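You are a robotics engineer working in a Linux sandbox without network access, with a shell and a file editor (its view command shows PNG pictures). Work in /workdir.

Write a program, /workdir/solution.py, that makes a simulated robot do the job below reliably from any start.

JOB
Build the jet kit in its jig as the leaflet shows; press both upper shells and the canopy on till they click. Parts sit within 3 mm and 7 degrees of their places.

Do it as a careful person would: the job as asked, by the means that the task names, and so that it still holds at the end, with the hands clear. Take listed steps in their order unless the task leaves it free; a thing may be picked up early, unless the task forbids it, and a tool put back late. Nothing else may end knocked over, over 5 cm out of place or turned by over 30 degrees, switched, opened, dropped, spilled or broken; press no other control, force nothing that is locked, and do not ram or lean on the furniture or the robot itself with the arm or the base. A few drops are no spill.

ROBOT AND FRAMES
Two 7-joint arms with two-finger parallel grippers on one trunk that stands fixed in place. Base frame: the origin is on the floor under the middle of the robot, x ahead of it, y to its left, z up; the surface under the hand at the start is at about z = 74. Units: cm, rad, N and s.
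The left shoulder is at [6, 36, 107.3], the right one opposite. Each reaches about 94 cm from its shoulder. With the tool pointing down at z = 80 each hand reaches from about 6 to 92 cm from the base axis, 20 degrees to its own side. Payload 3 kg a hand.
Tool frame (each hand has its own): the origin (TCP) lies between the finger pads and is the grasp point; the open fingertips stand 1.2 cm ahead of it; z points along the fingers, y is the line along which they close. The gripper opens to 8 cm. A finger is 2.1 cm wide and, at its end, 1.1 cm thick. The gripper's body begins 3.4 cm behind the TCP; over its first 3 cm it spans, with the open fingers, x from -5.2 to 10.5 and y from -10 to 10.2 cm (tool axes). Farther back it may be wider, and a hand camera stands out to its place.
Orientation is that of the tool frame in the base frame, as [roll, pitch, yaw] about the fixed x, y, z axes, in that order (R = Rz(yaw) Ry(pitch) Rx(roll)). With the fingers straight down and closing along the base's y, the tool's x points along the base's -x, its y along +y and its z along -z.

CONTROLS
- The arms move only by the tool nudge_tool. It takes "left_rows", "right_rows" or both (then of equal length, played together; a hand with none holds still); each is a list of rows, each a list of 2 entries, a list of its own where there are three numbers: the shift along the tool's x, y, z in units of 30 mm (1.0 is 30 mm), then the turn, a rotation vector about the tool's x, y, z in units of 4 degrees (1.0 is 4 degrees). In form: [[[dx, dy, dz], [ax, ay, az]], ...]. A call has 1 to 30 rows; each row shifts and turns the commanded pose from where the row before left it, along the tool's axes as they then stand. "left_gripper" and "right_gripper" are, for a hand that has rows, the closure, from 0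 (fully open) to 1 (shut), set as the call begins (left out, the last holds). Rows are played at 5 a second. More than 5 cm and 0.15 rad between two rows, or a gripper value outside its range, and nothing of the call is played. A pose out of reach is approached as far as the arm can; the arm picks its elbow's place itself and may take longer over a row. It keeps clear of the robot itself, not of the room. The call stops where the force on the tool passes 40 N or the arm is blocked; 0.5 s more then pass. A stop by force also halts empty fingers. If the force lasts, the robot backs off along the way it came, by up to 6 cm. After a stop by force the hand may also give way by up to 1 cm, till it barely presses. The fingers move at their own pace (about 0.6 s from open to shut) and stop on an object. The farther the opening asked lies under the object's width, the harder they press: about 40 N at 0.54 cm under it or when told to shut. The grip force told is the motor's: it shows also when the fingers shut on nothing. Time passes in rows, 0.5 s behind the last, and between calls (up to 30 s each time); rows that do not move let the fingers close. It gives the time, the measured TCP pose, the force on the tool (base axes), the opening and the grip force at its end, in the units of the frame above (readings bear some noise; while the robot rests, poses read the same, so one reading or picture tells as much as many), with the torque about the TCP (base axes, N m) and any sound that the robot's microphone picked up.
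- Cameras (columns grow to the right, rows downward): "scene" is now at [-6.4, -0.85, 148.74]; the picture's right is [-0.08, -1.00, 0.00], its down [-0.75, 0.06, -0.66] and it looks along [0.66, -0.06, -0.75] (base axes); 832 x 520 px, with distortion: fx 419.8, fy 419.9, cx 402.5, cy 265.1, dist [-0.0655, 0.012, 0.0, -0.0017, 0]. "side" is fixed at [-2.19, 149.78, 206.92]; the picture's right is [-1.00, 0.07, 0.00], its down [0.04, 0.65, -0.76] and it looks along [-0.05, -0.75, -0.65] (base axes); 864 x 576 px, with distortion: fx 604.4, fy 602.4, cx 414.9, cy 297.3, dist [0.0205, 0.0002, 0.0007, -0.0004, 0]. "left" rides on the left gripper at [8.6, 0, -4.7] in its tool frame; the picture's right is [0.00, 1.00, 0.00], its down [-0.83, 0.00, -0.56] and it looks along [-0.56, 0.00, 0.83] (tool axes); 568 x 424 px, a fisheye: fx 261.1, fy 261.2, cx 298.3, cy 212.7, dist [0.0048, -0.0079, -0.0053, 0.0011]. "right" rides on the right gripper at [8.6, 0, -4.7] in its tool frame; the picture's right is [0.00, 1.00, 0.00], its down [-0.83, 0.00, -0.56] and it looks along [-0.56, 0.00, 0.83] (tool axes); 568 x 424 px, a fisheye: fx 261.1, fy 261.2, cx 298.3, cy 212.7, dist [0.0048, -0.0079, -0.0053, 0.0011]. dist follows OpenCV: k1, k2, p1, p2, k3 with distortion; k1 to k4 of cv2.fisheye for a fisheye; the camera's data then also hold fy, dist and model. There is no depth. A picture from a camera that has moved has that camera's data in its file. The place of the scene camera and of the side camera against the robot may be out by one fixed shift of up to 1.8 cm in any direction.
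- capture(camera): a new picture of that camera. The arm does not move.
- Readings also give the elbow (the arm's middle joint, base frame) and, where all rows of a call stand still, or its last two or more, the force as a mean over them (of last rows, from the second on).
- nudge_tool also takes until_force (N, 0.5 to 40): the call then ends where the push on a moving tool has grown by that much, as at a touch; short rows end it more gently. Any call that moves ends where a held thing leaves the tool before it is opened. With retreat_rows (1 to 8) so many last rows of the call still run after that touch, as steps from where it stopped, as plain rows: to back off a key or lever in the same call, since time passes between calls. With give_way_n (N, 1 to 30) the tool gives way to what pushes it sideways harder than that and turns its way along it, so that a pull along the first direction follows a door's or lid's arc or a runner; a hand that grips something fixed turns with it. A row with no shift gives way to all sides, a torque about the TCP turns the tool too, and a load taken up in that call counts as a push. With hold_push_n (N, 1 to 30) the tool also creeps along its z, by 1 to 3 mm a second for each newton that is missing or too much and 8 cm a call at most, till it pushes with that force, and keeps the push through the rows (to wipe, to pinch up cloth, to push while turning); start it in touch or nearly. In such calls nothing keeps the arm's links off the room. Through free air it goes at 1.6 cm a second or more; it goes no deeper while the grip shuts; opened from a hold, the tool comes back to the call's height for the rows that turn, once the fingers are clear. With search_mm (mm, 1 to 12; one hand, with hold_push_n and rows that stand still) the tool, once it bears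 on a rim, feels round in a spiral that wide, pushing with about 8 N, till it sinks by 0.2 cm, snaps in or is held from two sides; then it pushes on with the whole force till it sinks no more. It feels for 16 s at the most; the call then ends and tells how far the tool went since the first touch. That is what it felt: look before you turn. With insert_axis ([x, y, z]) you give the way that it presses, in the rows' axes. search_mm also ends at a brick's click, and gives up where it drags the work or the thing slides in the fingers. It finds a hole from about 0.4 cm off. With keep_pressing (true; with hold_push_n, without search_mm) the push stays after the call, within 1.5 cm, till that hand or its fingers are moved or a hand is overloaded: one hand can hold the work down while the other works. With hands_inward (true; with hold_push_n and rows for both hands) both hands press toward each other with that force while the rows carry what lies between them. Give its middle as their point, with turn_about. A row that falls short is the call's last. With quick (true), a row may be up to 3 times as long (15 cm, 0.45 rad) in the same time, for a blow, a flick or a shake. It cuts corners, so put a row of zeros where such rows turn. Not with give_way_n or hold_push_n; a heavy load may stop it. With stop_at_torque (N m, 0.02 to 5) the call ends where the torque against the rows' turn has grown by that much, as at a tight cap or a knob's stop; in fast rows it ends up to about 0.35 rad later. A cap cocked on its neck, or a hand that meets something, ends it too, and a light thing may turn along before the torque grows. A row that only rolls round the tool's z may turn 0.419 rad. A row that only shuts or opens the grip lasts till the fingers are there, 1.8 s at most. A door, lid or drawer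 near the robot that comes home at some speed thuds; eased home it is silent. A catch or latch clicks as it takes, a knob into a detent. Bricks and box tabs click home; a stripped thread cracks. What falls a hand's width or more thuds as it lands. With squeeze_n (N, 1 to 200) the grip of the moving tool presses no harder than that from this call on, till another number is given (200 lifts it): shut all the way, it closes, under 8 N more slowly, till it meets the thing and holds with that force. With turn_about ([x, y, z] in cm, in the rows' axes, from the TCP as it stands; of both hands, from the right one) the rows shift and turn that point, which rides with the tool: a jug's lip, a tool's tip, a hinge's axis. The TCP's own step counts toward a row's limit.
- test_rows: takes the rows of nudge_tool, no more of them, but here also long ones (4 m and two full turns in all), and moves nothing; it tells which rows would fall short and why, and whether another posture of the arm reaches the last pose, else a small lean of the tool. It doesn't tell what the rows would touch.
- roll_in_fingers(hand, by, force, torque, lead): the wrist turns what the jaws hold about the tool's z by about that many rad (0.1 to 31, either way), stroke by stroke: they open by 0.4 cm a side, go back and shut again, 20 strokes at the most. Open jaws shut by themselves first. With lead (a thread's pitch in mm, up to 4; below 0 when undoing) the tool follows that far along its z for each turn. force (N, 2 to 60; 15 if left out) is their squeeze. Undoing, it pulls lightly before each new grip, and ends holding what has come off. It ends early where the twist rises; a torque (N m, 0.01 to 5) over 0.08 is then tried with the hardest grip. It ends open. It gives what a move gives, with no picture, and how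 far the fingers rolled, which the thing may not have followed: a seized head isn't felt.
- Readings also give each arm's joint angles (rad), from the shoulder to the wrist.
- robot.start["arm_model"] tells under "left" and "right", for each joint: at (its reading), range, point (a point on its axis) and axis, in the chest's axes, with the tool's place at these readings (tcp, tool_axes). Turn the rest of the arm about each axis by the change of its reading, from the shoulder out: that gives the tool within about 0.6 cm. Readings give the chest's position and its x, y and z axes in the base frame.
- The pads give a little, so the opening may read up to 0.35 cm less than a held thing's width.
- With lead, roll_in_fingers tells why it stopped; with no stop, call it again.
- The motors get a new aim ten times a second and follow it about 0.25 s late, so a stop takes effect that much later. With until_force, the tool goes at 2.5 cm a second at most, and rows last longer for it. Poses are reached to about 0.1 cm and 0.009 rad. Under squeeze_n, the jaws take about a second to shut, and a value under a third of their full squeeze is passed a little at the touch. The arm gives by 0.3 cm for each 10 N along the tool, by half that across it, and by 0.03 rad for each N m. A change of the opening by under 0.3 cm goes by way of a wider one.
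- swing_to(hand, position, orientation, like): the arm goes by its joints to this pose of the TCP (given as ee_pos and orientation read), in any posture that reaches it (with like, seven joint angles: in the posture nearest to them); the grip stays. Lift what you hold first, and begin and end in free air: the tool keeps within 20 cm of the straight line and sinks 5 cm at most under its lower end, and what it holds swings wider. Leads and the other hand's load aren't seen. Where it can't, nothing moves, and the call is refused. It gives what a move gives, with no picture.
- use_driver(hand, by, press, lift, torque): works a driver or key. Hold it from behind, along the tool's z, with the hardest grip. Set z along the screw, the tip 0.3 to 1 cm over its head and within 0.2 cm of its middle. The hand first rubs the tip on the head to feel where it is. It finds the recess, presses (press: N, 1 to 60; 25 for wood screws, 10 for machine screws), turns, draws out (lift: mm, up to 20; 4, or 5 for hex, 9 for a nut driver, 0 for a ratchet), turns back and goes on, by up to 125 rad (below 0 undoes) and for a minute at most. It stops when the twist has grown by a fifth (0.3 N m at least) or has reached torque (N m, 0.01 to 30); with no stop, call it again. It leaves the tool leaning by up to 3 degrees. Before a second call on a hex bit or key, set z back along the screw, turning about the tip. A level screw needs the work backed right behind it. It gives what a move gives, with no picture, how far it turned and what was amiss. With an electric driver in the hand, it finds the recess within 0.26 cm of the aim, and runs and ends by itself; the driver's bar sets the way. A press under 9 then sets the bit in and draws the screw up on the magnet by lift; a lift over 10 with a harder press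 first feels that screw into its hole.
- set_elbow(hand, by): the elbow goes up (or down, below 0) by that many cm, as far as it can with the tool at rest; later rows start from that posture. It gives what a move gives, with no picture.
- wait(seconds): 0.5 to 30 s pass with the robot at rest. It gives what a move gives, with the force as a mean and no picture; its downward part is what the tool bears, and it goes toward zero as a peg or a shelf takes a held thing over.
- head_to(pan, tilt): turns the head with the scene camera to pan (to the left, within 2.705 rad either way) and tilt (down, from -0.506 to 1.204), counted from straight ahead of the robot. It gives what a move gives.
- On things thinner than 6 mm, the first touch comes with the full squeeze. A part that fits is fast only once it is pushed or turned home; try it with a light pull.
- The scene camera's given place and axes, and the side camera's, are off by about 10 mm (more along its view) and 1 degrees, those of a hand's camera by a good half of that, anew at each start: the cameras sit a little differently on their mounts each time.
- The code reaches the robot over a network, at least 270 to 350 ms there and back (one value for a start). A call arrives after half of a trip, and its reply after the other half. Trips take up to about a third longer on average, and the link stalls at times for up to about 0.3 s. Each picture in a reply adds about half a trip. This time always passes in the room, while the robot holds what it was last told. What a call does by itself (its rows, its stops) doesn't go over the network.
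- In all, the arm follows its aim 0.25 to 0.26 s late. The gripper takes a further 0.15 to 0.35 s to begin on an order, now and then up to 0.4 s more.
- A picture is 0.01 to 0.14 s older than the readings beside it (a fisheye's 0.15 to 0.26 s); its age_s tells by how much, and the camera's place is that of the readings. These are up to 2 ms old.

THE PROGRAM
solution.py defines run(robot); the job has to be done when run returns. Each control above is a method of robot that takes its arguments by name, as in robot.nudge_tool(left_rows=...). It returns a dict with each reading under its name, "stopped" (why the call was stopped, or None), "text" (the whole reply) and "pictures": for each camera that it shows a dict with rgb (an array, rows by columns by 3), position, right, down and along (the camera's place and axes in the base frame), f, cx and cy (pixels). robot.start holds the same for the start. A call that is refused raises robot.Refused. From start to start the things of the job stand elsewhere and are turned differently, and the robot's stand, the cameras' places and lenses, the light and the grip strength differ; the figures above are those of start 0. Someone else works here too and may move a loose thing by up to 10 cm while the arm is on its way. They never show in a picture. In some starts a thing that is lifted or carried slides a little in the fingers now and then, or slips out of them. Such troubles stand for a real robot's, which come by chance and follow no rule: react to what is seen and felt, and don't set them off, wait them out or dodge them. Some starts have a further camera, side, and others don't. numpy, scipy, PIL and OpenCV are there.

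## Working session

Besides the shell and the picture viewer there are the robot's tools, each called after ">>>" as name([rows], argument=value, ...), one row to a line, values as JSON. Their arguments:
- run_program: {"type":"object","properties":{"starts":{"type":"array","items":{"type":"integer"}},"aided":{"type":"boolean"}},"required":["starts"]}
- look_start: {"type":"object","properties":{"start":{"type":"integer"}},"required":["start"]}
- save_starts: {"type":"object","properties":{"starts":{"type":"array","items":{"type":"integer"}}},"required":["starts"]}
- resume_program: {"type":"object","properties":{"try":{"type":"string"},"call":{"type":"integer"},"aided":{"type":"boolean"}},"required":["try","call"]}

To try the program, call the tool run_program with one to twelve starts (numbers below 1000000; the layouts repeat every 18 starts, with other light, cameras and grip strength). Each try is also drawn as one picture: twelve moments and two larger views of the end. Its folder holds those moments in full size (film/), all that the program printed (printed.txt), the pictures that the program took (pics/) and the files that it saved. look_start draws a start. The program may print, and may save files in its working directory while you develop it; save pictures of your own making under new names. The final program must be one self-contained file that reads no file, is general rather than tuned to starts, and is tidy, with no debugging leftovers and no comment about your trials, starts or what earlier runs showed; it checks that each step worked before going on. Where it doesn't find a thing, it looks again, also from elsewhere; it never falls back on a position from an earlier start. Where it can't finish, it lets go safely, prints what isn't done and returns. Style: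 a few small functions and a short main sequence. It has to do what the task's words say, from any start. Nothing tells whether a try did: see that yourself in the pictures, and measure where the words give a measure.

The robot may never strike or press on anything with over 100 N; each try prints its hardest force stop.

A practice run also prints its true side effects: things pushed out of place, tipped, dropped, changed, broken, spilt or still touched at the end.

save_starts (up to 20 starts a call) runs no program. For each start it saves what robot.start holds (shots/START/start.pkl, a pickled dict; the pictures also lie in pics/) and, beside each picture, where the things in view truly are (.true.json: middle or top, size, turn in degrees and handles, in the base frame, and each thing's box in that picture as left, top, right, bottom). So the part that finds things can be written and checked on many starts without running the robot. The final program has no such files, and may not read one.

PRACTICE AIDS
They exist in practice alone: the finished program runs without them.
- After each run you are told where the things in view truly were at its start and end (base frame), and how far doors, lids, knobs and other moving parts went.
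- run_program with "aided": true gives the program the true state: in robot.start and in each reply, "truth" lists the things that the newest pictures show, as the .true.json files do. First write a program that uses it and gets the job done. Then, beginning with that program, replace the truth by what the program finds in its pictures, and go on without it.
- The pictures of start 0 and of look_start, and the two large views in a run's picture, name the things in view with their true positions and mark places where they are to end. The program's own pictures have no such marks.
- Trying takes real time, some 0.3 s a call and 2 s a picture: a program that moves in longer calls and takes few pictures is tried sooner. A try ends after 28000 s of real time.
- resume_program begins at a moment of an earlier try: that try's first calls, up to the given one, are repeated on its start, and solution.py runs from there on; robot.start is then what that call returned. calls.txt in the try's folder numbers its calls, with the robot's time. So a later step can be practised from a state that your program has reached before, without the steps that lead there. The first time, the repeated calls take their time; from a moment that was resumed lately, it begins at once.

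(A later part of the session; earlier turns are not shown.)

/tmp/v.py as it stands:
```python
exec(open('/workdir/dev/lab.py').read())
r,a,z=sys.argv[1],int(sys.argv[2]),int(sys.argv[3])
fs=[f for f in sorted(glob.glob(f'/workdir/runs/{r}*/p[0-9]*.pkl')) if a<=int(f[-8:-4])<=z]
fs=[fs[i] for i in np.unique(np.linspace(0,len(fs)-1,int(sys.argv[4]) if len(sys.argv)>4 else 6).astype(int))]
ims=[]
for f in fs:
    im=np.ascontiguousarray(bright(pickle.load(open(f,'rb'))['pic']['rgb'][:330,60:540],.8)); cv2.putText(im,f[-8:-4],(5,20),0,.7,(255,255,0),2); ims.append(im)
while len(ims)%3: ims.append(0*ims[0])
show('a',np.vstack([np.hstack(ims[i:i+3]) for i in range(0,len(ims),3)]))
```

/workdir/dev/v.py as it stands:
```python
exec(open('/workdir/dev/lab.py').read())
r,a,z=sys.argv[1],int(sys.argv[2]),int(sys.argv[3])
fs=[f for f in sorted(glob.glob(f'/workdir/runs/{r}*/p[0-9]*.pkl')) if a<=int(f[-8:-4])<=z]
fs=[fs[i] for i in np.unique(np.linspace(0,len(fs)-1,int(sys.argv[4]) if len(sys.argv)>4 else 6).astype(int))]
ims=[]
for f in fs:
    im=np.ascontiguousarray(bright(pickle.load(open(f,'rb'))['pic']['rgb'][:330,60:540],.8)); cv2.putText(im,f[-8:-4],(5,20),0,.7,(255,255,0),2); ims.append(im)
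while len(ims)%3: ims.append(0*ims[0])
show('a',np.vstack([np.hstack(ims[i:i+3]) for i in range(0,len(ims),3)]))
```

```bash
cd /workdir; for d in runs/042_start*; do echo $d; grep -E "FAIL|DROP|!!|EXC|=>|STOP|shove |relay|via|pop" $d/notes.txt | cut -c1-130; done
```

```text
runs/042_start150
105 => OK tailplane TRUE[-0.03 -0.01 -0.02] dyaw0 tilt0/0 cpu63 real315
138 => OK spar TRUE[0.08 0.04 0.04] dyaw180 tilt0/0 cpu67 real354
223 => OK rear shell  cpu75 real574
246 DROP fin 5/14 (23.7 2.1 11.6) 0.00
246 !! Trying again, as I let go.
312 => OK fin TRUE[-0.07  0.04  0.06] dyaw-0 tilt0/0 cpu86 real678
318 shove fin False (-0.8 -0.6 0.0) (29.5 2.7 3.0)
358 shove fin True (-1.0 0.0 0.0) (32.2 -0.7 3.1)
380 shove fin True (-1.0 0.0 0.0) (32.2 0.3 3.3)
402 shove fin True (-1.0 0.0 0.0) (31.4 -0.4 3.0)
431 relay fin right w3.1 tcp[-0.   -1.34 -0.4 ] lean2/45 c3.5 from[30.  -2.5  0.2] left w0.4 tcp[1.  0.  3.8] lean0/0 c0.5 from[15
514 !! Trying again, as the fin does not go in.
595 !! The hull has ridden up on the jig.
618 => OK fin TRUE[-0.12  0.16  0.03] dyaw0 tilt0/0 cpu137 real1096
644 DROP starboard wing 0/18 (39.5 8.5 9.8) 0.00
644 !! Trying again, as I let go.
728 => OK starboard wing TRUE[-0.06  0.09 -0.28] dyaw1 tilt2/0 cpu152 real1256
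759 DROP port wing 9/20 (7.3 -14.1 13.3) 0.00
759 !! Trying again, as I let go.
838 => OK port wing TRUE[-0.14 -0.01 -0.18] dyaw-1 tilt1/0 cpu169 real1432
850 !! The jet is built.
runs/042_start151
113 => OK tailplane TRUE[0.08 0.07 0.  ] dyaw-0 tilt0/0 cpu61 real319
145 => OK spar TRUE[ 0.02 -0.    0.03] dyaw-0 tilt0/0 cpu65 real354
177 DROP rear shell 21/33 (3.8 5.3 14.6) 0.04
177 !! Trying again, as I let go.
295 => OK rear shell  cpu168 real762
332 => OK fin TRUE[0.   0.01 0.08] dyaw0 tilt0/0 cpu170 real800
364 => OK fin TRUE[0.04 0.18 0.08] dyaw0 tilt3/0 cpu173 real837
390 DROP starboard wing 5/16 (18.0 13.9 7.1) 0.02
390 !! Trying again, as I let go.
436 shove starboard wing True (0.9 -0.3 0.0) (24.0 13.5 3.3)
485 shove starboard wing False (-0.5 0.9 0.0) (29.0 16.9 1.4)
520 shove starboard wing False (-0.5 0.9 0.0) (27.2 16.0 1.5)
570 HEARD ['heard: pop']
634 => NOT starboard wing TRUE[ 0.89 -0.47 -1.86] dyaw2 tilt15/0 cpu249 real1337
639 pressed rear shell [-0.09 -0.18 0.53|1.1 -0.4 0.5] ['snap', 'pop']
645 pressed rear shell [-0.05 -0.07 0.45|0.8 -0.3 0.2] ['snap', 'pop']
654 pressed rear shell [-0.09 -0.08 0.46|0.8 -0.3 0.4] ['snap', 'pop']
656 !! A shell or the canopy was not heard to click in again.
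709 => NOT starboard wing TRUE[ 0.23 -0.65 -1.86] dyaw1 tilt15/0 cpu259 real1477
765 => OK starboard wing TRUE[-0.35 -0.25 -1.96] dyaw1 tilt15/0 cpu267 real1565
801 !! Trying again, as the port wing does not sit in the fingers as it should.
806 DROP port wing 2/7 (31.6 8.4 3.6) 0.02
806 !! Letting go here: I let go.
853 !! Trying again, as the port wing does not sit in the fingers as it should.
909 !! Trying again, as the port wing does not sit in the fingers as it should.
962 !! Trying again, as the port wing did not come up.
1033 !! Trying again, as the port wing has shifted in the fingers.
1099 => NOT port wing TRUE[-0.6  -4.1  -2.86] dyaw2 tilt20/0 cpu305 real2182
1105 shove port wing False (0.2 1.0 0.0) (11.8 -14.2 1.6)
1152 shove port wing False (0.5 0.9 0.0) (11.4 -17.0 1.5)
1201 shove port wing True (0.5 0.9 0.0) (4.7 -13.0 2.4)
1318 !! Trying again, as the port wing does not go in.
1393 shove port wing True (-0.2 1.0 0.0) (3.0 -10.6 2.4)
1517 => NOT port wing TRUE[-1.85 -1.29 -2.76] dyaw20 tilt27/0 cpu545 real3121
1549 shove port wing True (-0.5 0.9 0.0) (4.7 -10.1 3.7)
1611 shove port wing True (-0.5 0.9 0.0) (4.7 -10.0 2.4)
1639 shove port wing False (-0.2 -1.0 0.0) (-7.9 -10.9 1.5)
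1665 shove port wing False (0.5 0.9 0.0) (13.2 -18.1 1.5)
1670 FAIL port wing the port wing could not be fitted
1688 !! The fin needs a closer look.
1688 !! The fin needs a closer look.
1688 !! The starboard wing needs a closer look.
1748 shove fin True (0.5 -0.9 0.0) (16.7 -2.0 12.6)
1921 STOP nudge_tool stopped in row 2 (right hand): the force on the tool passed its limit at 41 N (the readings are from after th
1921 !! Trying again, as the right hand cannot get to its place.
1982 STOP nudge_tool stopped in row 2 (right hand): the force on the tool passed its limit at 42 N (the readings are from after th
1982 !! Trying again, as the right hand cannot get to its place.
2040 !! Trying again, as the left hand cannot get to its place.
2088 STOP nudge_tool stopped in row 2 (right hand): the force on the tool passed its limit at 42 N (the readings are from after th
2088 !! Trying again, as the right hand cannot get to its place.
2128 !! Trying again, as the fingers met something on their way round the fin.
2166 STOP nudge_tool stopped in row 2 (right hand): the force on the tool passed its limit at 42 N (the readings are from after th
2166 !! Trying again, as the right hand cannot get to its place.
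2169 STOP nudge_tool stopped in row 2 (right hand): the force on the tool passed its limit at 40 N (the readings are from after th
2169 !! Letting go here: the right hand did not get through.
2264 shove fin False (0.8 -0.6 0.0) (30.9 -9.9 3.0)
2304 shove fin False (0.5 -0.9 0.0) (30.6 -8.3 3.0)
2347 shove fin True (0.9 0.3 0.0) (34.5 -6.6 3.2)
2373 relay fin right w3.1 tcp[ 0.    1.34 -0.4 ] lean2/70 c3.1 from[34.1 -3.3  0.2] left w0.4 tcp[1.13 0.   3.99] lean12/12 c0.8 f
2462 !! Trying again, as the fin does not go in.
2561 !! Trying again, as the fin does not go in.
2659 !! Trying again, as the fin does not go in.
2705 !! Trying again, as the fingers met something on their way round the fin.
2761 !! Trying again, as the fingers met something on their way round the fin.
2841 !! Trying again, as the fin does not go in.
2857 FAIL fin the fin could not be fitted
2886 !! Trying again, as the fingers met something on their way round the fin.
2935 => NOT fin TRUE[ 1.36  0.11 -3.52] dyaw-12 tilt85/0 cpu957 real5407
2955 shove fin True (0.2 -1.0 0.0) (22.2 9.1 1.8)
2981 shove fin True (-0.2 -1.0 0.0) (23.8 9.4 1.8)
3025 shove fin True (-0.2 -1.0 0.0) (22.0 -3.1 1.8)
3058 shove fin True (-0.2 -1.0 0.0) (26.5 -4.3 1.8)
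3093 shove fin True (-0.2 -1.0 0.0) (23.5 10.4 1.8)
3136 shove fin False (0.2 -1.0 0.0) (24.4 -5.9 1.5)
3155 relay fin left w3.1 tcp[-0.   -1.34 -0.4 ] lean2/45 c3.1 from[31.4 -5.8  0.2] right w0.3 tcp[0.83 0.   4.69] lean30/30 c2.0 f
3204 => NOT fin TRUE[ 0.31  1.97 -2.32] dyaw-8 tilt59/0 cpu1020 real5805
3224 shove fin True (-0.9 -0.3 0.0) (24.4 8.5 1.8)
3254 shove fin True (-0.8 -0.6 0.0) (24.2 5.3 1.8)
3281 relay fin left w3.1 tcp[-0.   -1.38 -0.26] lean4/45 c3.8 from[24.8  2.2  0.2] right w0.3 tcp[1.27 0.   4.68] lean12/12 c2.7 f
3336 => NOT fin TRUE[ 1.21  0.74 -3.32] dyaw-38 tilt85/0 cpu1050 real5994
3357 !! Trying again, as no hand can get at the fin.
3377 !! Trying again, as no hand can get at the fin.
3398 !! Trying again, as no hand can get at the fin.
3418 !! Trying again, as no hand can get at the fin.
3424 FAIL fin the fin could not be fitted
3492 STOP nudge_tool stopped in row 2 (left hand): the force on the tool passed its limit at 46 N (the readings are from after the
3492 !! Trying again, as the left hand cannot get to its place.
3548 STOP nudge_tool stopped in row 2 (right hand): the force on the tool passed its limit at 41 N (the readings are from after th
3548 !! Trying again, as the right hand cannot get to its place.
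3617 !! Trying again, as the left hand cannot get to its place.
3619 STOP nudge_tool stopped in row 3 (left hand): the force on the tool passed its limit at 40 N (the readings are from after the
3667 !! Trying again, as the right hand cannot get to its place.
3742 !! Trying again, as the left hand cannot get to its place.
3817 STOP nudge_tool stopped in row 2 (right hand): the force on the tool passed its limit at 43 N (the readings are from after th
3817 !! Trying again, as the right hand cannot get to its place.
3904 !! Trying again, as the fingers met something on their way round the starboard wing.
3971 STOP nudge_tool stopped in row 2 (right hand): the force on the tool passed its limit at 49 N (the readings are from after th
3971 !! Trying again, as the right hand cannot get to its place.
4027 !! Trying again, as the fingers met something on their way round the starboard wing.
4067 !! Trying again, as the fingers met something on their way round the starboard wing.
4117 STOP nudge_tool stopped in row 3 (left hand): the force on the tool passed its limit at 44 N (the readings are from after the
4117 !! Trying again, as the left hand cannot get to its place.
4177 !! Trying again, as the right hand cannot get to its place.
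4250 STOP nudge_tool stopped in row 24 (left hand): the force on the tool passed its limit at 40 N (the readings are from after th
4250 !! Trying again, as the left hand did not get through.
4306 !! Trying again, as the fingers met something on their way round the starboard wing.
4360 !! Trying again, as the fingers met something on their way round the starboard wing.
4413 !! Trying again, as the fingers met something on their way round the starboard wing.
4419 FAIL starboard wing the starboard wing could not be fitted
4433 !! The jet is built.
4446 !! Trying again, as no hand gets to where it is needed.
4450 !! Trying again, as no hand gets to where it is needed.
4452 !! Trying again, as no hand gets to where it is needed.
4454 !! Trying again, as no hand gets to where it is needed.
4456 !! The mat is not quite back in its place.
runs/042_start152
58 !! Trying again, as the fingers met something on their way round the rear shell.
124 => OK tailplane TRUE[-0.07 -0.03 -0.04] dyaw0 tilt0/0 cpu74 real356
183 => OK spar TRUE[-0.08  0.02  0.02] dyaw-0 tilt0/0 cpu82 real516
230 => OK rear shell  cpu90 real579
253 DROP fin 6/14 (19.8 2.6 11.6) 0.00
253 !! Trying again, as I let go.
328 => OK fin TRUE[-0.08 -0.08  0.04] dyaw0 tilt0/0 cpu101 real692
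336 shove fin False (-0.9 -0.3 0.0) (28.4 5.7 3.1)
378 shove fin False (-0.8 -0.6 0.0) (27.4 4.8 3.0)
383 STOP nudge_tool stopped in row 2 (right hand): the force on the tool passed its limit at 41 N (the readings are from after the
383 !! Trying again, as the right hand cannot get to its place.
403 !! Trying again, as no hand can get at the fin.
423 !! Trying again, as no hand can get at the fin.
443 !! Trying again, as no hand can get at the fin.
463 !! Trying again, as no hand can get at the fin.
483 !! Trying again, as no hand can get at the fin.
503 !! Trying again, as no hand can get at the fin.
523 !! Trying again, as no hand can get at the fin.
543 !! Trying again, as no hand can get at the fin.
563 !! Trying again, as no hand can get at the fin.
583 !! Trying again, as no hand can get at the fin.
603 !! Trying again, as no hand can get at the fin.
623 !! Trying again, as no hand can get at the fin.
643 !! Trying again, as no hand can get at the fin.
663 !! Trying again, as no hand can get at the fin.
669 FAIL fin the fin could not be fitted
707 DROP starboard wing 2/17 (29.7 14.1 8.5) 0.00
707 !! Trying again, as I let go.
792 HEARD ['heard: pop']
792 STOP nudge_tool stopped in row 8 (right hand): the held thing left the tool; the commanded pose is now the measured one 
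793 !! Trying again, as the starboard wing has shifted in the fingers.
821 pressed rear shell [-0.15 -0.04 1.04|-0.0 -0.1 0.0] ['snap', 'pop', 'snap']
848 HEARD ['heard: pop']
888 !! Trying again, as the starboard wing does not go in.
896 !! Letting go here: the starboard wing found nothing to stand on.
924 pressed rear shell [-0.11 0.03 1.48|-0.1 -0.2 0.2] ['snap', 'pop', 'snap', 'pop']
932 pressed rear shell [0.00 -0.06 1.49|0.3 -0.2 0.2] ['snap', 'pop', 'snap', 'pop']
941 pressed rear shell [0.03 0.12 1.60|0.0 -0.1 0.0] ['snap', 'pop', 'snap', 'pop']
943 !! A shell or the canopy was not heard to click in again.
965 shove starboard wing True (-0.2 1.0 0.0) (6.0 13.1 4.1)
1014 via starboard wing left w5.9 tcp[1.84 4.76 1.17] lean14/24 c11.5 from[ 4.1 11.   2.1]
1084 => NOT starboard wing TRUE[ 0.25  4.48 -1.76] dyaw11 tilt24/0 cpu252 real1943
1116 shove starboard wing True (-0.2 1.0 0.0) (7.0 12.4 5.2)
1150 shove starboard wing True (-0.2 1.0 0.0) (5.6 13.4 4.9)
1178 shove starboard wing True (-0.2 1.0 0.0) (6.1 12.6 5.2)
1204 shove starboard wing True (-0.2 1.0 0.0) (7.4 11.7 5.4)
1234 shove starboard wing True (-0.2 1.0 0.0) (4.5 12.9 5.1)
1270 shove starboard wing True (-0.2 1.0 0.0) (5.4 11.7 5.6)
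1298 shove starboard wing True (-0.2 1.0 0.0) (4.1 14.0 4.5)
1324 shove starboard wing True (-0.2 1.0 0.0) (3.3 14.3 4.3)
1378 shove starboard wing True (-0.8 0.6 0.0) (2.5 13.8 4.1)
1407 shove starboard wing True (-0.8 0.6 0.0) (5.3 12.8 4.5)
1415 FAIL starboard wing the starboard wing could not be fitted
1461 DROP port wing 5/20 (16.2 -2.4 13.6) 0.01
1461 !! Trying again, as I let go.
1512 shove port wing True (0.9 0.3 0.0) (25.1 4.5 2.2)
1553 shove port wing True (1.0 0.0 0.0) (22.5 8.1 2.4)
1589 shove port wing True (0.8 0.6 0.0) (23.2 11.9 2.3)
1647 !! Trying again, as the fingers did not close on the port wing.
1730 => NOT port wing TRUE[-2.27 -1.82 -2.37] dyaw-6 tilt10/0 cpu719 real3546
1762 !! Trying again, as the port wing did not come up.
1833 => NOT port wing TRUE[ 0.03  0.15 -1.98] dyaw0 tilt15/0 cpu741 real3674
1875 => NOT port wing TRUE[-0.04  0.39 -1.88] dyaw-1 tilt15/0 cpu745 real3720
1935 => OK port wing TRUE[-0.15  0.38 -1.98] dyaw0 tilt15/0 cpu790 real3858
1947 !! The fin needs a closer look.
1947 !! The port wing needs a closer look.
1985 relay fin right w3.1 tcp[ 0.    0.83 -0.49] lean2/70 c1.6 from[13.8  6.2  7. ] left w0.4 tcp[1.  0.  3.8] lean0/0 c0.5 from[1
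2074 !! Trying again, as the fin does not go in.
2221 => NOT fin TRUE[ 3.67  9.43 -8.06] dyaw-68 tilt90/0 cpu916 real4356
2241 shove fin True (-0.5 -0.9 0.0) (20.6 12.0 1.8)
2271 relay fin right w3.1 tcp[-0.   -1.34 -0.4 ] lean2/45 c3.1 from[21.4  9.   0.2] left w0.4 tcp[0.69 0.   4.09] lean24/24 c1.4 f
2330 => NOT fin TRUE[ 0.68 -0.62 -1.96] dyaw21 tilt73/0 cpu949 real4518
2362 shove fin False (0.2 -1.0 0.0) (11.8 1.6 7.6)
2390 relay fin right w3.1 tcp[ 0.    0.83 -0.31] lean14/45 c2.7 from[15.4  4.4  5.5] left w0.3 tcp[1.13 0.   4.6 ] lean6/6 c2.4 fr
2397 !! Trying again, as the fingers met something on their way round the fin.
2436 relay fin right w3.1 tcp[ 0.    0.83 -0.31] lean15/45 c4.0 from[14.8  4.3  5.6] left w0.3 tcp[1.13 0.   4.6 ] lean6/6 c2.4 fr
2443 !! Trying again, as the fingers met something on their way round the fin.
2469 relay fin right w3.1 tcp[ 0.    0.83 -0.31] lean15/45 c5.5 from[14.7  4.3  5.6] left w0.3 tcp[1.13 0.   4.6 ] lean6/6 c2.4 fr
2477 !! Trying again, as the fingers met something on their way round the fin.
2503 relay fin right w3.1 tcp[ 0.    0.83 -0.31] lean15/45 c7.1 from[14.7  4.3  5.6] left w0.3 tcp[1.13 0.   4.6 ] lean6/6 c2.4 fr
2511 !! Trying again, as the fingers met something on their way round the fin.
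2537 relay fin right w3.1 tcp[ 0.    0.83 -0.31] lean15/45 c9.0 from[14.8  4.3  5.6] left w0.3 tcp[1.13 0.   4.6 ] lean6/6 c2.4 fr
2544 !! Trying again, as the fingers met something on their way round the fin.
2570 shove fin True (0.9 0.3 0.0) (17.6 2.7 8.1)
2631 shove fin True (0.9 -0.3 0.0) (16.3 6.3 7.6)
2725 relay fin right w3.1 tcp[ 0.    0.83 -0.31] lean6/45 c2.7 from[15.8 13.2  4. ] left w0.3 tcp[1.13 0.   4.6 ] lean6/6 c2.4 fro
2732 !! Trying again, as the fingers met something on their way round the fin.
2812 shove fin True (-0.8 -0.6 0.0) (29.0 1.3 1.8)
2835 relay fin right w3.1 tcp[-0.   -1.38 -0.26] lean4/45 c3.4 from[30.2 -4.   0.2] left w0.3 tcp[1.13 0.   4.6 ] lean6/6 c2.4 fro
2888 => NOT fin TRUE[-1.36  1.99 -5.16] dyaw108 tilt94/0 cpu1321 real5546
2922 shove fin False (0.5 -0.9 0.0) (13.6 9.8 5.1)
2932 FAIL fin the fin could not be fitted
2958 shove port wing True (-1.0 0.0 0.0) (8.1 -9.6 3.3)
3092 => NOT port wing TRUE[-0.07  0.39 -1.88] dyaw-1 tilt15/0 cpu1481 real5951
3131 => OK port wing TRUE[ 0.01  0.32 -1.98] dyaw-1 tilt15/0 cpu1484 real5991
3143 !! The jet is built.
runs/042_start153
147 => OK tailplane TRUE[ 0.05  0.02 -0.02] dyaw-0 tilt0/0 cpu74 real376
185 => OK spar TRUE[ 0.03 -0.04  0.02] dyaw-0 tilt0/0 cpu78 real515
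225 DROP rear shell 13/23 (-0.6 4.9 10.1) 0.00
225 !! Trying again, as I let go.
352 => OK rear shell  cpu136 real786
386 => OK fin TRUE[-0.    0.03  0.06] dyaw-0 tilt0/0 cpu139 real822
420 => OK fin TRUE[-0.02 -0.01  0.05] dyaw-0 tilt0/0 cpu142 real862
446 DROP starboard wing 11/16 (7.2 13.8 4.0) 0.00
446 !! Trying again, as I let go.
511 => OK starboard wing TRUE[-0.03  0.03 -0.26] dyaw-0 tilt2/0 cpu153 real971
537 DROP port wing 9/20 (7.0 -14.2 13.7) 0.00
537 !! Trying again, as I let go.
581 shove port wing True (0.5 -0.9 0.0) (8.3 -9.2 3.6)
632 shove port wing True (0.5 0.9 0.0) (13.6 -9.1 3.0)
685 !! Trying again, as no hand can get at the port wing.
717 !! Trying again, as no hand can get at the port wing.
743 !! Trying again, as no hand can get at the port wing.
769 !! Trying again, as no hand can get at the port wing.
801 !! Trying again, as no hand can get at the port wing.
827 !! Trying again, as no hand can get at the port wing.
853 !! Trying again, as no hand can get at the port wing.
885 !! Trying again, as no hand can get at the port wing.
911 !! Trying again, as no hand can get at the port wing.
943 !! Trying again, as no hand can get at the port wing.
969 !! Trying again, as no hand can get at the port wing.
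1001 !! Trying again, as no hand can get at the port wing.
1027 !! Trying again, as no hand can get at the port wing.
1033 FAIL port wing the port wing could not be fitted
1049 !! The jet is built.
runs/042_start154
58 !! Trying again, as the fingers did not close on the tailplane.
127 => OK tailplane TRUE[ 0.02 -0.03  0.  ] dyaw-0 tilt0/0 cpu64 real322
187 => OK spar TRUE[ 0.05 -0.02  0.03] dyaw180 tilt0/0 cpu75 real488
235 => OK rear shell  cpu83 real552
256 DROP fin 3/14 (30.2 -0.9 11.4) 0.01
256 !! Trying again, as I let go.
322 => OK fin TRUE[-0.1   0.01  0.06] dyaw0 tilt0/0 cpu94 real655
330 relay fin left w3.1 tcp[-0.   -1.34 -0.4 ] lean2/45 c3.1 from[38.7 -5.4  0.2] right w0.4 tcp[1.  0.  3.8] lean0/0 c0.5 from[15
377 => OK fin TRUE[-0.03 -0.    0.06] dyaw-0 tilt0/0 cpu113 real742
402 DROP starboard wing 7/17 (10.6 14.5 8.9) 0.00
402 !! Trying again, as I let go.
483 => OK starboard wing TRUE[ 0.01  0.02 -0.27] dyaw1 tilt2/0 cpu129 real881
509 DROP port wing 9/20 (7.2 -14.1 13.4) 0.00
509 !! Trying again, as I let go.
585 shove port wing True (-0.9 0.3 0.0) (11.2 -6.6 6.3)
643 shove port wing True (-0.9 0.3 0.0) (12.3 -6.8 5.9)
728 shove port wing True (-0.9 0.3 0.0) (11.2 -5.6 6.8)
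807 shove port wing True (-0.9 0.3 0.0) (10.3 -6.7 6.4)
860 shove port wing True (-0.9 0.3 0.0) (11.1 -7.9 5.5)
945 shove port wing True (-0.9 0.3 0.0) (12.7 -5.4 6.4)
1023 shove port wing True (-0.9 0.3 0.0) (13.1 -7.7 5.1)
1078 shove port wing True (-0.9 0.3 0.0) (10.4 -5.1 7.2)
1157 shove port wing True (-0.9 0.3 0.0) (13.6 -6.2 5.9)
1238 shove port wing True (-0.9 0.3 0.0) (11.4 -8.5 5.0)
1319 shove port wing True (-0.9 0.3 0.0) (12.0 -9.2 4.5)
1397 shove port wing True (-0.9 0.3 0.0) (9.2 -7.5 6.1)
1451 shove port wing True (-0.9 0.3 0.0) (12.2 -8.5 4.9)
1532 shove port wing True (-0.9 0.3 0.0) (11.1 -4.2 7.4)
1587 shove port wing True (-0.8 0.6 0.0) (12.6 -10.0 4.8)
1594 FAIL port wing the port wing could not be fitted
1612 !! The jet is built.
runs/042_start155
113 !! The hull has ridden up on the jig.
136 => OK tailplane TRUE[ 0.03  0.12 -0.03] dyaw-0 tilt0/0 cpu61 real343
175 => OK spar TRUE[-0.05  0.08  0.01] dyaw-180 tilt0/0 cpu65 real480
229 DROP rear shell 3/34 (-2.4 13.0 14.8) 0.04
229 !! Trying again, as I let go.
253 shove rear shell True (-0.5 0.9 0.0) (-3.9 13.2 4.7)
298 shove rear shell True (-0.8 0.6 0.0) (-5.0 13.8 4.8)
338 shove rear shell True (-0.8 0.6 0.0) (-5.5 13.1 4.7)
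379 shove rear shell True (-0.8 0.6 0.0) (-6.8 14.5 4.7)
422 shove rear shell True (-0.8 0.6 0.0) (-6.1 13.9 4.8)
465 shove rear shell True (-0.8 0.6 0.0) (-6.6 13.1 4.8)
508 shove rear shell True (-0.9 -0.3 0.0) (-7.9 14.5 4.7)
549 shove rear shell True (-0.8 0.6 0.0) (-8.2 12.6 4.6)
592 shove rear shell True (-0.8 -0.6 0.0) (-8.7 15.0 4.6)
635 shove rear shell True (-0.8 0.6 0.0) (-5.6 12.2 4.8)
677 shove rear shell True (-0.8 -0.6 0.0) (-7.4 13.9 4.8)
720 shove rear shell True (-0.8 -0.6 0.0) (-7.8 11.6 4.1)
763 shove rear shell True (-0.8 0.6 0.0) (-4.7 12.7 4.8)
806 shove rear shell True (-0.8 0.6 0.0) (-6.4 11.4 4.0)
849 shove rear shell True (-0.8 -0.6 0.0) (-10.0 13.9 4.5)
858 FAIL rear shell the rear shell could not be fitted
921 DROP starboard wing 3/16 (25.0 12.6 6.7) 0.00
921 !! Trying again, as I let go.
967 via starboard wing right w6.4 tcp[1.44 3.31 1.22] lean12/18 c10.3 from[34.3  4.4  2.6]
1040 => OK starboard wing TRUE[ 0.12 -0.06 -1.97] dyaw-0 tilt15/0 cpu375 real2057
1066 DROP port wing 11/16 (6.7 -14.1 3.8) 0.01
1066 !! Trying again, as I let go.
1125 => NOT port wing TRUE[-2.   -0.73 -3.19] dyaw-19 tilt3/0 cpu390 real2201
1131 shove port wing True (-0.8 0.6 0.0) (5.2 -10.0 2.3)
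1192 => NOT port wing TRUE[-2.11 -1.07 -3.18] dyaw-19 tilt3/0 cpu431 real2370
1198 shove port wing True (-0.5 0.9 0.0) (4.5 -10.9 2.3)
1247 !! Trying again, as the fingers did not close on the port wing.
1309 => NOT port wing TRUE[-1.93 -0.98 -3.18] dyaw-19 tilt3/0 cpu480 real2604
1315 shove port wing True (-0.8 0.6 0.0) (5.6 -11.1 2.3)
1375 => NOT port wing TRUE[-2.03 -1.42 -3.18] dyaw-19 tilt3/0 cpu516 real2729
1381 shove port wing True (-0.5 0.9 0.0) (4.7 -12.1 2.2)
1448 => NOT port wing TRUE[-0.15  0.67 -1.27] dyaw-1 tilt11/0 cpu553 real2871
1486 relay port wing left w5.7 tcp[ 2.27 -5.5  -0.86] lean8/90 c2.2 from[ 5.5 -3.5  3.4] right w6.5 tcp[ 1.43 -3.24  0.8 ] lean0/0
1544 => NOT port wing TRUE[ 0.44 -1.83 -3.17] dyaw-150 tilt177/0 cpu645 real3115
1564 relay port wing left w6.5 tcp[ 1.28 -3.37 -1.05] lean8/90 c2.9 from[ 4.7 -6.3  0.7] right w5.8 tcp[ 2.07 -5.5   0.86] lean12/
1574 !! Trying again, as the fingers did not close on the port wing.
1693 !! Trying again, as the fingers did not close on the port wing.
1751 !! The hull has ridden up on the jig.
1799 relay port wing right w5.7 tcp[ 2.22 -5.51 -0.96] lean4/90 c5.9 from[ 2.2 -3.1  0.7] left w6.5 tcp[ 1.43 -3.24  0.8 ] lean0/0
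1853 => NOT port wing TRUE[-1.05 -0.31 -3.07] dyaw-12 tilt2/0 cpu894 real3853
1897 => OK port wing TRUE[-0.15  0.56 -1.88] dyaw1 tilt15/0 cpu899 real3903
1909 !! The starboard wing needs a closer look.
1919 !! Trying again, as the fingers met something on their way round the starboard wing.
1961 STOP nudge_tool stopped in row 7 (right hand): the held thing left the tool; the commanded pose is now the measured one 
1961 !! Trying again, as the right hand did not get through.
1996 !! Trying again, as the fingers met something on their way round the starboard wing.
2080 !! Trying again, as the starboard wing does not go in.
2179 !! Trying again, as the starboard wing does not go in.
2273 !! Trying again, as the starboard wing does not go in.
2367 !! Trying again, as the starboard wing does not go in.
2470 !! Trying again, as the starboard wing does not go in.
2575 !! Trying again, as the starboard wing does not go in.
2671 !! Trying again, as the starboard wing does not go in.
2768 => NOT starboard wing TRUE[ 0.22  1.36 -2.48] dyaw-3 tilt14/0 cpu971 real5112
2841 !! Trying again, as the starboard wing does not go in.
2897 !! Trying again, as the fingers met something on their way round the starboard wing.
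3012 !! Trying again, as the starboard wing does not go in.
3096 => NOT starboard wing TRUE[ 0.24  1.68 -2.59] dyaw-1 tilt13/0 cpu996 real5536
3110 STOP nudge_tool stopped in row 2 (left hand): the force on the tool passed its limit at 40 N (the readings are from after the
3110 !! Trying again, as the left hand cannot get to its place.
3116 FAIL starboard wing the starboard wing could not be fitted
3132 !! The port wing needs a closer look.
3179 !! Trying again, as the fingers did not close on the port wing.
3415 !! Trying again, as the port wing does not go in.
3484 => NOT port wing TRUE[-0.67 -0.96 -1.89] dyaw1 tilt15/0 cpu1085 real6049
3544 => OK port wing TRUE[-0.55 -1.5  -1.99] dyaw3 tilt15/0 cpu1116 real6156
3544 !! The jet is built.
3544 !! Trying again, as no hand gets to where it is needed.
3550 !! Trying again, as no hand gets to where it is needed.
3552 !! Trying again, as no hand gets to where it is needed.
3554 !! Trying again, as no hand gets to where it is needed.
3556 !! Trying again, as no hand gets to where it is needed.
3558 !! The mat is not quite back in its place.
runs/042_start156
61 !! Trying again, as the fingers did not close on the rear shell.
131 => OK tailplane TRUE[-0.  0. -0.] dyaw-1 tilt0/0 cpu73 real350
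193 => OK spar TRUE[0.01 0.06 0.02] dyaw0 tilt0/0 cpu81 real517
239 => OK rear shell  cpu89 real572
261 DROP fin 9/14 (16.9 2.6 10.2) 0.00
261 !! Trying again, as I let go.
338 => OK fin TRUE[-0.12  0.03  0.06] dyaw1 tilt0/0 cpu100 real680
346 shove fin True (0.9 0.3 0.0) (24.3 5.4 1.8)
389 shove fin True (0.9 0.3 0.0) (25.0 6.3 1.8)
420 shove fin True (1.0 0.0 0.0) (24.1 9.5 1.8)
442 relay fin left w3.1 tcp[-0.   -1.38 -0.54] lean8/70 c3.7 from[21.4 12.   0.2] right w0.4 tcp[2.55 0.   3.72] lean60/60 c5.3 fr
466 !! Trying again, as the fingers met something on their way round the fin.
492 relay fin left w3.1 tcp[-0.   -1.38 -0.54] lean8/70 c3.7 from[21.3 12.1  0.2] right w0.4 tcp[2.55 0.   3.72] lean60/60 c5.3 fr
522 !! Trying again, as the fingers met something on their way round the fin.
550 relay fin left w3.1 tcp[-0.   -1.38 -0.54] lean8/70 c3.7 from[21.1 12.2  0.2] right w0.4 tcp[2.55 0.   3.72] lean60/60 c5.3 fr
596 => OK fin TRUE[-0.07  0.02  0.06] dyaw-0 tilt0/0 cpu176 real1094
627 DROP starboard wing 1/16 (32.4 11.4 6.9) 0.03
627 !! Trying again, as I let go.
710 => OK starboard wing TRUE[ 0.01 -0.1  -0.27] dyaw0 tilt2/0 cpu215 real1315
738 DROP port wing 1/20 (28.3 6.5 13.1) 0.00
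738 !! Trying again, as I let go.
809 => OK port wing TRUE[ 0.15  0.02 -0.16] dyaw-0 tilt1/0 cpu230 real1475
821 !! The fin needs a closer look.
859 => OK fin TRUE[-0.11  0.02  0.06] dyaw0 tilt0/0 cpu237 real1540
871 !! The jet is built.
runs/042_start157
103 => OK tailplane TRUE[-0.02  0.04 -0.01] dyaw-0 tilt0/0 cpu63 real315
137 => OK spar TRUE[ 0.04 -0.07  0.02] dyaw-0 tilt0/0 cpu66 real355
168 DROP rear shell 0/20 (-44.1 16.1 8.5) 0.00
168 !! Trying again, as I let go.
240 => OK rear shell  cpu92 real593
276 => OK fin TRUE[-0.1  -0.06  0.05] dyaw0 tilt0/0 cpu95 real634
311 => OK fin TRUE[-0.14 -0.08  0.05] dyaw0 tilt0/0 cpu98 real676
342 DROP starboard wing 3/16 (24.9 11.9 7.2) 0.00
342 !! Trying again, as I let go.
394 via starboard wing right w6.4 tcp[1.35 3.04 1.13] lean27/18 c8.7 from[32.9  4.4  2.7]
405 !! Trying again, as the fingers did not close on the starboard wing.
471 shove starboard wing True (-0.8 0.6 0.0) (29.9 5.0 3.8)
546 shove starboard wing True (-0.8 0.6 0.0) (29.7 4.0 3.6)
594 relay starboard wing left w6.4 tcp[ 1.35  3.04 -1.13] lean29/70 c4.1 from[26.   7.6  2.4] right w5.7 tcp[2.3  5.58 0.8 ] lean1
601 !! Trying again, as the fingers met something on their way round the starboard wing.
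627 relay starboard wing left w6.4 tcp[ 1.35  3.04 -1.13] lean29/70 c5.6 from[26.   7.6  2.4] right w5.7 tcp[2.3  5.58 0.8 ] lean0
636 !! Trying again, as the fingers met something on their way round the starboard wing.
662 relay starboard wing left w6.4 tcp[ 1.35  3.04 -1.13] lean29/70 c7.1 from[25.9  7.6  2.4] right w5.7 tcp[2.3  5.58 0.8 ] lean0
676 !! Trying again, as the fingers did not close on the starboard wing.
748 relay starboard wing left w6.4 tcp[ 1.35  3.04 -1.13] lean30/70 c8.5 from[26.2  7.9  2.5] right w5.7 tcp[2.3  5.58 0.8 ] lean0
763 !! Trying again, as the fingers did not close on the starboard wing.
872 HEARD ['heard: pop']
880 => OK starboard wing TRUE[ 0.05 -0.02 -0.48] dyaw0 tilt3/0 cpu691 real2427
885 pressed rear shell [-0.05 -0.04 0.94|-0.3 0.1 -0.1] ['snap', 'pop', 'snap']
918 DROP port wing 13/20 (7.0 -14.0 7.6) 0.03
918 !! Trying again, as I let go.
951 shove port wing True (0.5 0.9 0.0) (6.8 -13.9 3.5)
1013 shove port wing True (0.5 0.9 0.0) (4.9 -12.7 2.4)
1052 shove port wing True (-0.8 -0.6 0.0) (1.5 -10.4 2.4)
1098 shove port wing False (-0.5 -0.9 0.0) (-4.5 -7.5 1.7)
1135 shove port wing True (0.5 0.9 0.0) (5.4 -13.9 2.3)
1164 shove port wing True (0.5 0.9 0.0) (6.0 -13.0 2.3)
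1193 shove port wing True (0.5 0.9 0.0) (4.4 -14.4 2.4)
1248 shove port wing False (0.5 0.9 0.0) (11.8 -17.0 1.5)
1289 shove port wing True (0.5 0.9 0.0) (3.5 -12.2 2.3)
1328 shove port wing True (-0.5 -0.9 0.0) (0.2 -10.0 2.3)
1377 shove port wing True (-0.5 -0.9 0.0) (1.9 -11.8 2.3)
1412 shove port wing True (0.5 0.9 0.0) (6.9 -13.6 2.3)
1450 shove port wing False (-0.5 -0.9 0.0) (-3.7 -7.9 1.6)
1486 shove port wing True (0.5 0.9 0.0) (6.0 -14.8 2.3)
1528 shove port wing False (0.5 0.9 0.0) (10.8 -16.4 1.5)
1535 FAIL port wing the port wing could not be fitted
1553 !! The jet is built.
```

```bash
cd /workdir
cp -r src /tmp/src_042; cat /tmp/d1.py | head -30; python3 /tmp/d1.py 2>&1 | tail -50 | cut -c1-170; sed -n '/^37[5-9] /p;/^38[0-4] /p' runs/042_start152/replies.txt | cut -c1-260; python3 dev/v.py 042_start152 364 402 6
```

```text
import glob,re,os,collections
L=collections.Counter(); D=collections.Counter()
for run in sorted(glob.glob('runs/03[3-9]_*')):
    if not os.path.exists(run+'/replies.txt'): continue
    N=open(run+'/notes.txt').read().splitlines(); R=open(run+'/replies.txt').read().splitlines()
    lifts=[(int(l.split()[0]),re.match(r'\d+ held ([a-z ]+) ',l)[1].strip()) for l in N if re.match(r'\d+ held ',l)]
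    planted=[int(l.split()[0]) for l in N if ' DROP ' in l]
    for n,k in lifts: L[k]+=1
    for l in R:
        if 'left the tool' in l:
            n=int(l.split()[0])
            if any(abs(n-p)<3 for p in planted): continue
            prev=[x for x in lifts if x[0]<=n]
            if prev: D[prev[-1][1]]+=1; print(run[5:],n,prev[-1][1],'calls after lift',n-prev[-1][0],re.search(r'row \d+',l)[0],l.split()[4])
print({k:(D[k],L[k]) for k in L})
033_start72 90 tailplane calls after lift 1 row 6 6
033_start82 410 nozzle calls after lift 2 row 6 10
033_start82 569 nozzle calls after lift 100 row 3 3
034_start74 184 seat calls after lift 2 row 14 14
034_start81 398 engine calls after lift 60 row 3 3
034_start81 433 engine calls after lift 95 row 3 3
034_start81 551 rear shell calls after lift 2 row 13 16
034_start83 525 rear shell calls after lift 2 row 11 30
034_start85 116 ballast calls after lift 2 row 1 2
034_start85 698 canopy calls after lift 2 row 8 10
034_start85 778 canopy calls after lift 2 row 8 10
035_start103 653 nozzle calls after lift 2 row 10 10
035_start95 401 engine calls after lift 1 row 6 6
035_start95 444 engine calls after lift 2 row 10 10
035_start95 1184 port wing calls after lift 1 row 7 7
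038_start0 480 rear shell calls after lift 2 row 8 30
039_start132 68 rear shell calls after lift 2 row 17 28
039_start132 868 starboard wing calls after lift 1 row 7 9
039_start134 132 rear shell calls after lift 2 row 10 20
039_start136 65 rear shell calls after lift 2 row 11 23
{'rear shell': (6, 85), 'tailplane': (1, 30), 'spar': (0, 54), 'canopy': (2, 37), 'front shell': (0, 31), 'fin': (0, 80), 'nozzle': (3, 75), 'nose cone': (0, 20), 'starbo
375 808.1 nudge r 15 {'right_gripper': 0.0} [63.38, -14.16, 84.21] [-0.01, -0.09, -0.33] [-0.01, 0.0, -0.01] 8.02 | 
377 814.6 nudge r 24 {'right_gripper': 0.0} [61.47, -14.14, 84.13] [0.39, 0.13, 0.11] [0.01, 0.0, 0.01] 8.02 | 
379 824.9 nudge r 29 {'right_gripper': 1.0} [70.59, -17.33, 82.5] [0.16, 0.17, -0.09] [0.02, -0.01, 0.01] 0.01 | 
380 826.2 nudge r 2 {} [70.65, -17.47, 81.86] [-0.2, -2.7, 6.3] [0.67, 0.16, 0.06] 0.01 | 
381 827.5 nudge r 2 {} [70.61, -17.65, 81.62] [0.3, -9.2, 18.0] [1.75, 0.44, 0.18] 0.01 | 
382 828.9 nudge r 2 {} [70.52, -17.62, 81.58] [1.6, -12.8, 26.0] [2.57, 0.61, 0.29] 0.01 | 
383 830.2 nudge r 2 {} [70.58, -17.51, 81.62] [-0.1, 1.0, 0.4] [-0.11, 0.0, -0.01] 1.37 | stopped in row 2 (right hand): the force on the tool passed its limit at 41 N (the readings are from after the stop); the commanded pose is now the measured one
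384 831.5 nudge l 2 {} [42.01, 36.0, 137.31] [0.52, 0.14, -0.13] [0.03, 0.0, -0.05] 7.98 | 
```

View /workdir/v/a.png

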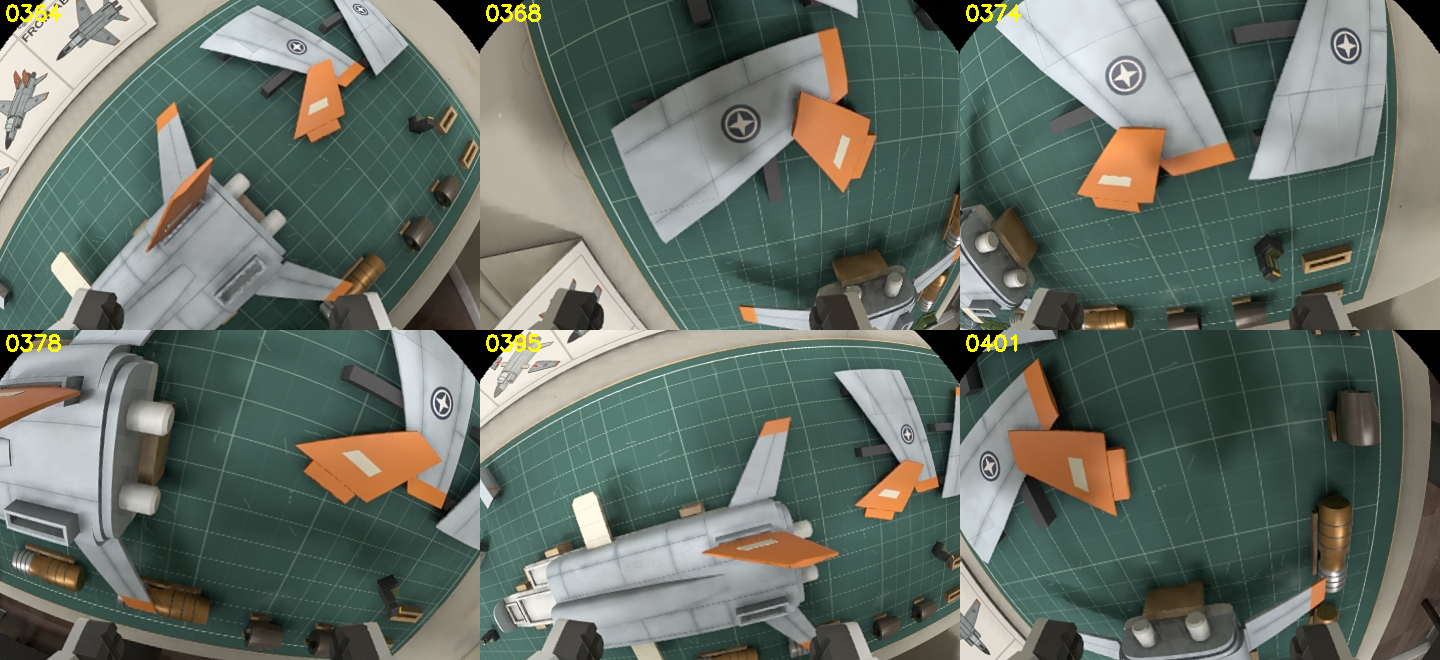

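```bash
cd /workdir; ./lg 042_start151 545 580 inhand | cut -c1-150; sed -n '/^56[6-9] /p;/^57[01] /p' runs/042_start151/replies.txt | cut -c1-200; echo; ./lg 042_start152 765 795 | cut -c1-150;  sed -n '/^79[0-2] /p' runs/042_start152/replies.txt | cut -c1-220; echo; ./lg 042_start157 835 875 inhand| cut -c1-150; sed -n '/^87[0-2] /p' runs/042_start157/replies.txt | cut -c1-220; echo; ./lg 042_start155 229 345 | grep -v review | cut -c1-150; python3 dev/v.py 042_start155 240 335 6
```

```text
549 spar [0.00 -0.00 0.00|0.0 0.0 0.0] [-0.05 -0.00 -0.01|0.2 -0.5 -0.2]
555 close starboard wing q0.78
555   located TRUE[ 0.09  0.04 -0.09] dyaw0 tilt3/3
555 misfit starboard wing [13.84 3.53 -3.21|-2.2 2.7 17.5]
555 plan right w5.9 tcp[2.09 5.01 1.05] lean4/6 c2.6 from[20.6  7.4  0.7]
567 gap starboard wing -0.13 (0.7 0.1 0.3) [0.03 0.09 0.13|-0.1 -0.1 -0.3]
568 held starboard wing 0.78 0.45 0.83 [-0.04 0.02 -0.03|0.5 0.4 -0.3]
570 HEARD ['heard: pop']
572 held starboard wing 1.00 0.71 0.85 [-0.07 0.00 0.01|0.4 0.9 -0.5]
574 track starboard wing 147 q0.76 q0.00 
580 touch starboard wing [0.00 3.90 0.04|0.3 -0.3 -0.2] (2.7 0.1 -0.5)
566 1296.4 nudge r 12 {'until_force': 2} [68.27, -21.03, 76.43] [0.8, 0.8, 0.7] [-0.04, -0.02, 0.0] 6.96 | stopped in row 3 (right hand): the force on the tool changed by as much as was asked; the com
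567 1298.9 nudge r 3 {'squeeze_n': 35, 'right_gripper': 1.0} [68.26, -21.04, 76.4] [0.0, 0.02, -0.16] [0.01, 0.01, 0.0] 5.73 | 
569 1300.8 nudge r 2 {'until_force': 10} [68.28, -21.04, 76.92] [-0.1, -0.3, -0.1] [-0.02, 0.0, -0.01] 5.73 | 
570 1303.7 nudge r 9 {'until_force': 10} [70.37, -17.77, 76.83] [0.2, 0.2, -1.0] [0.03, 0.02, -0.01] 5.73 | heard: pop
571 1305.9 nudge r 7 {'until_force': 10} [70.39, -17.78, 79.95] [-0.1, 0.0, -0.5] [0.0, -0.01, -0.03] 5.73 | 

766 gap starboard wing -0.33 (-0.9 -0.5 -0.4) [0.08 0.02 -0.05|0.1 -0.2 0.2]
767   inhand TRUE[-0.3  -0.28 -0.12] dyaw3 tilt4/5
767 held starboard wing 1.00 0.35 0.88 [0.04 -0.09 0.13|-1.2 0.6 0.6]
770   inhand TRUE[-0.3  -0.27 -0.12] dyaw3 tilt1/0
770 track starboard wing 78 q0.70 q0.00 
776 touch starboard wing [0.04 4.00 -0.13|0.4 0.1 0.3] (1.1 0.1 0.1)
777 settle [0.02 3.98 -0.12|0.5 0.0 0.1] (4.3 0.4 1.1)
778 touch starboard wing [-0.00 3.92 -0.07|0.4 -0.0 0.3] (0.5 -0.1 -0.1)
779 rub [-0.03 3.19 -0.07|0.5 0.0 0.1] (4.2 0.4 0.3)
780 touch starboard wing [-0.04 3.15 0.04|0.6 0.0 -0.0] (1.4 -0.4 -0.2)
781 settle [-0.04 3.10 -0.01|0.7 -0.0 -0.0] (2.6 0.4 0.2)
782 touch starboard wing [0.02 3.07 0.07|0.6 0.0 -0.1] (2.4 -0.1 -1.0)
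783 touch starboard wing [-0.04 3.05 0.06|0.6 0.0 -0.3] (1.2 -0.4 -0.3)
784 settle [-0.09 2.97 0.09|0.4 0.1 -0.2] (3.6 1.2 -0.4)
785 touch starboard wing [-0.01 2.91 0.14|0.4 0.1 -0.2] (1.7 -0.3 -0.5)
786 touch starboard wing [-0.01 2.87 0.09|0.3 0.1 -0.2] (0.3 -0.5 -0.2)
787 settle [-0.07 2.64 0.06|0.4 0.1 -0.2] (2.0 -1.2 0.0)
788 touch starboard wing [-0.09 2.05 0.04|0.5 0.2 -0.6] (0.0 -0.3 -0.3)
789 touch starboard wing [-0.11 1.99 0.04|0.4 0.2 -0.3] (0.4 0.1 0.5)
790 settle [-0.14 1.84 0.02|0.5 0.1 -0.4] (1.8 -0.5 0.3)
791 touch starboard wing [-0.12 1.76 0.01|0.5 0.1 -0.4] (1.7 0.9 0.3)
792 HEARD ['heard: pop']
792 STOP nudge_tool stopped in row 8 (right hand): the held thing left the tool; the commanded pose is now the measured one 
793   inhand TRUE[ 0.3  -1.6  -0.99] dyaw0 tilt6/1
793 track starboard wing 78 q0.06 q0.21 [-0.63 -0.87 0.66|-4.4 2.0 -4.6]
793 !! Trying again, as the starboard wing has shifted in the fingers.
790 1698.4 nudge r 7 {'hold_push_n': 4, 'give_way_n': 1} [76.67, 3.17, 79.68] [2.61, -0.12, -0.12] [-0.02, -0.06, -0.11] 5.55 | 
791 1700.2 nudge r 30 {'until_force': 3} [76.59, 3.15, 79.67] [1.7, 0.9, 0.3] [0.03, -0.05, -0.18] 5.55 | stopped in row 5 (right hand): the force on the tool changed by as much as was asked; the commanded pose now lies 
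792 1702.6 nudge r 9 {} [79.0, 3.24, 79.74] [0.1, -0.2, 0.3] [-0.03, 0.0, -0.03] 0.21 | heard: pop stopped in row 8 (right hand): the held thing left the tool; the commanded pose is now the measured one

835 close port wing q0.77
835   located TRUE[-0.09  0.   -0.02] dyaw1 tilt13/13
841 spar [-0.01 -0.01 0.00|0.1 0.0 -0.0] [-0.03 -0.03 -0.07|0.5 -0.1 -0.1]
847 close starboard wing q0.80
847   located TRUE[ 0.02  0.05 -0.02] dyaw0 tilt12/12
847 misfit starboard wing [29.01 1.78 -2.03|-7.5 9.8 25.5]
847 plan right w5.7 tcp[2.31 5.48 0.95] lean12/7 c5.7 from[36.5  5.7  2.3]
861 gap starboard wing -0.18 (-0.1 0.2 -0.5) [0.02 -0.07 0.27|0.0 0.0 0.0]
862 held starboard wing 1.00 0.59 0.75 [0.02 -0.07 -0.01|0.4 -0.8 0.1]
865 track starboard wing 141 q0.71 q0.00 
872 HEARD ['heard: pop']
872 touch starboard wing [0.00 -0.04 0.20|-0.2 0.2 -0.1] (-0.6 -0.5 0.4)
870 2136.3 nudge r 30 {'until_force': 3} [57.64, 6.71, 79.37] [0.9, -0.3, 0.0] [0.03, -0.01, 0.01] 5.51 | 
871 2143.2 nudge r 30 {'until_force': 3} [55.76, 6.81, 79.46] [-0.6, -0.6, -0.4] [-0.01, -0.04, 0.05] 5.51 | 
872 2146.2 nudge r 15 {'until_force': 3} [55.36, 6.76, 79.45] [-0.6, -0.5, 0.4] [0.02, 0.06, 0.03] 5.51 | heard: pop stopped in row 11 (right hand): the force on the tool changed by as much as was asked; the commanded po

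229 DROP rear shell 3/34 (-2.4 13.0 14.8) 0.04
229 !! Trying again, as I let go.
253 shove rear shell True (-0.5 0.9 0.0) (-3.9 13.2 4.7)
263 shoved True (-2.6 4.2 -0.9) (2.5 -1.8 3.1)
286 wide rear shell 0 q0.54
298 shove rear shell True (-0.8 0.6 0.0) (-5.0 13.8 4.8)
303 shoved True (-3.8 3.2 -0.9) (1.5 -2.1 3.8)
326 wide rear shell 0 q0.56
338 shove rear shell True (-0.8 0.6 0.0) (-5.5 13.1 4.7)
344 shoved True (-4.0 3.2 -1.1) (0.6 -0.5 0.5)
```

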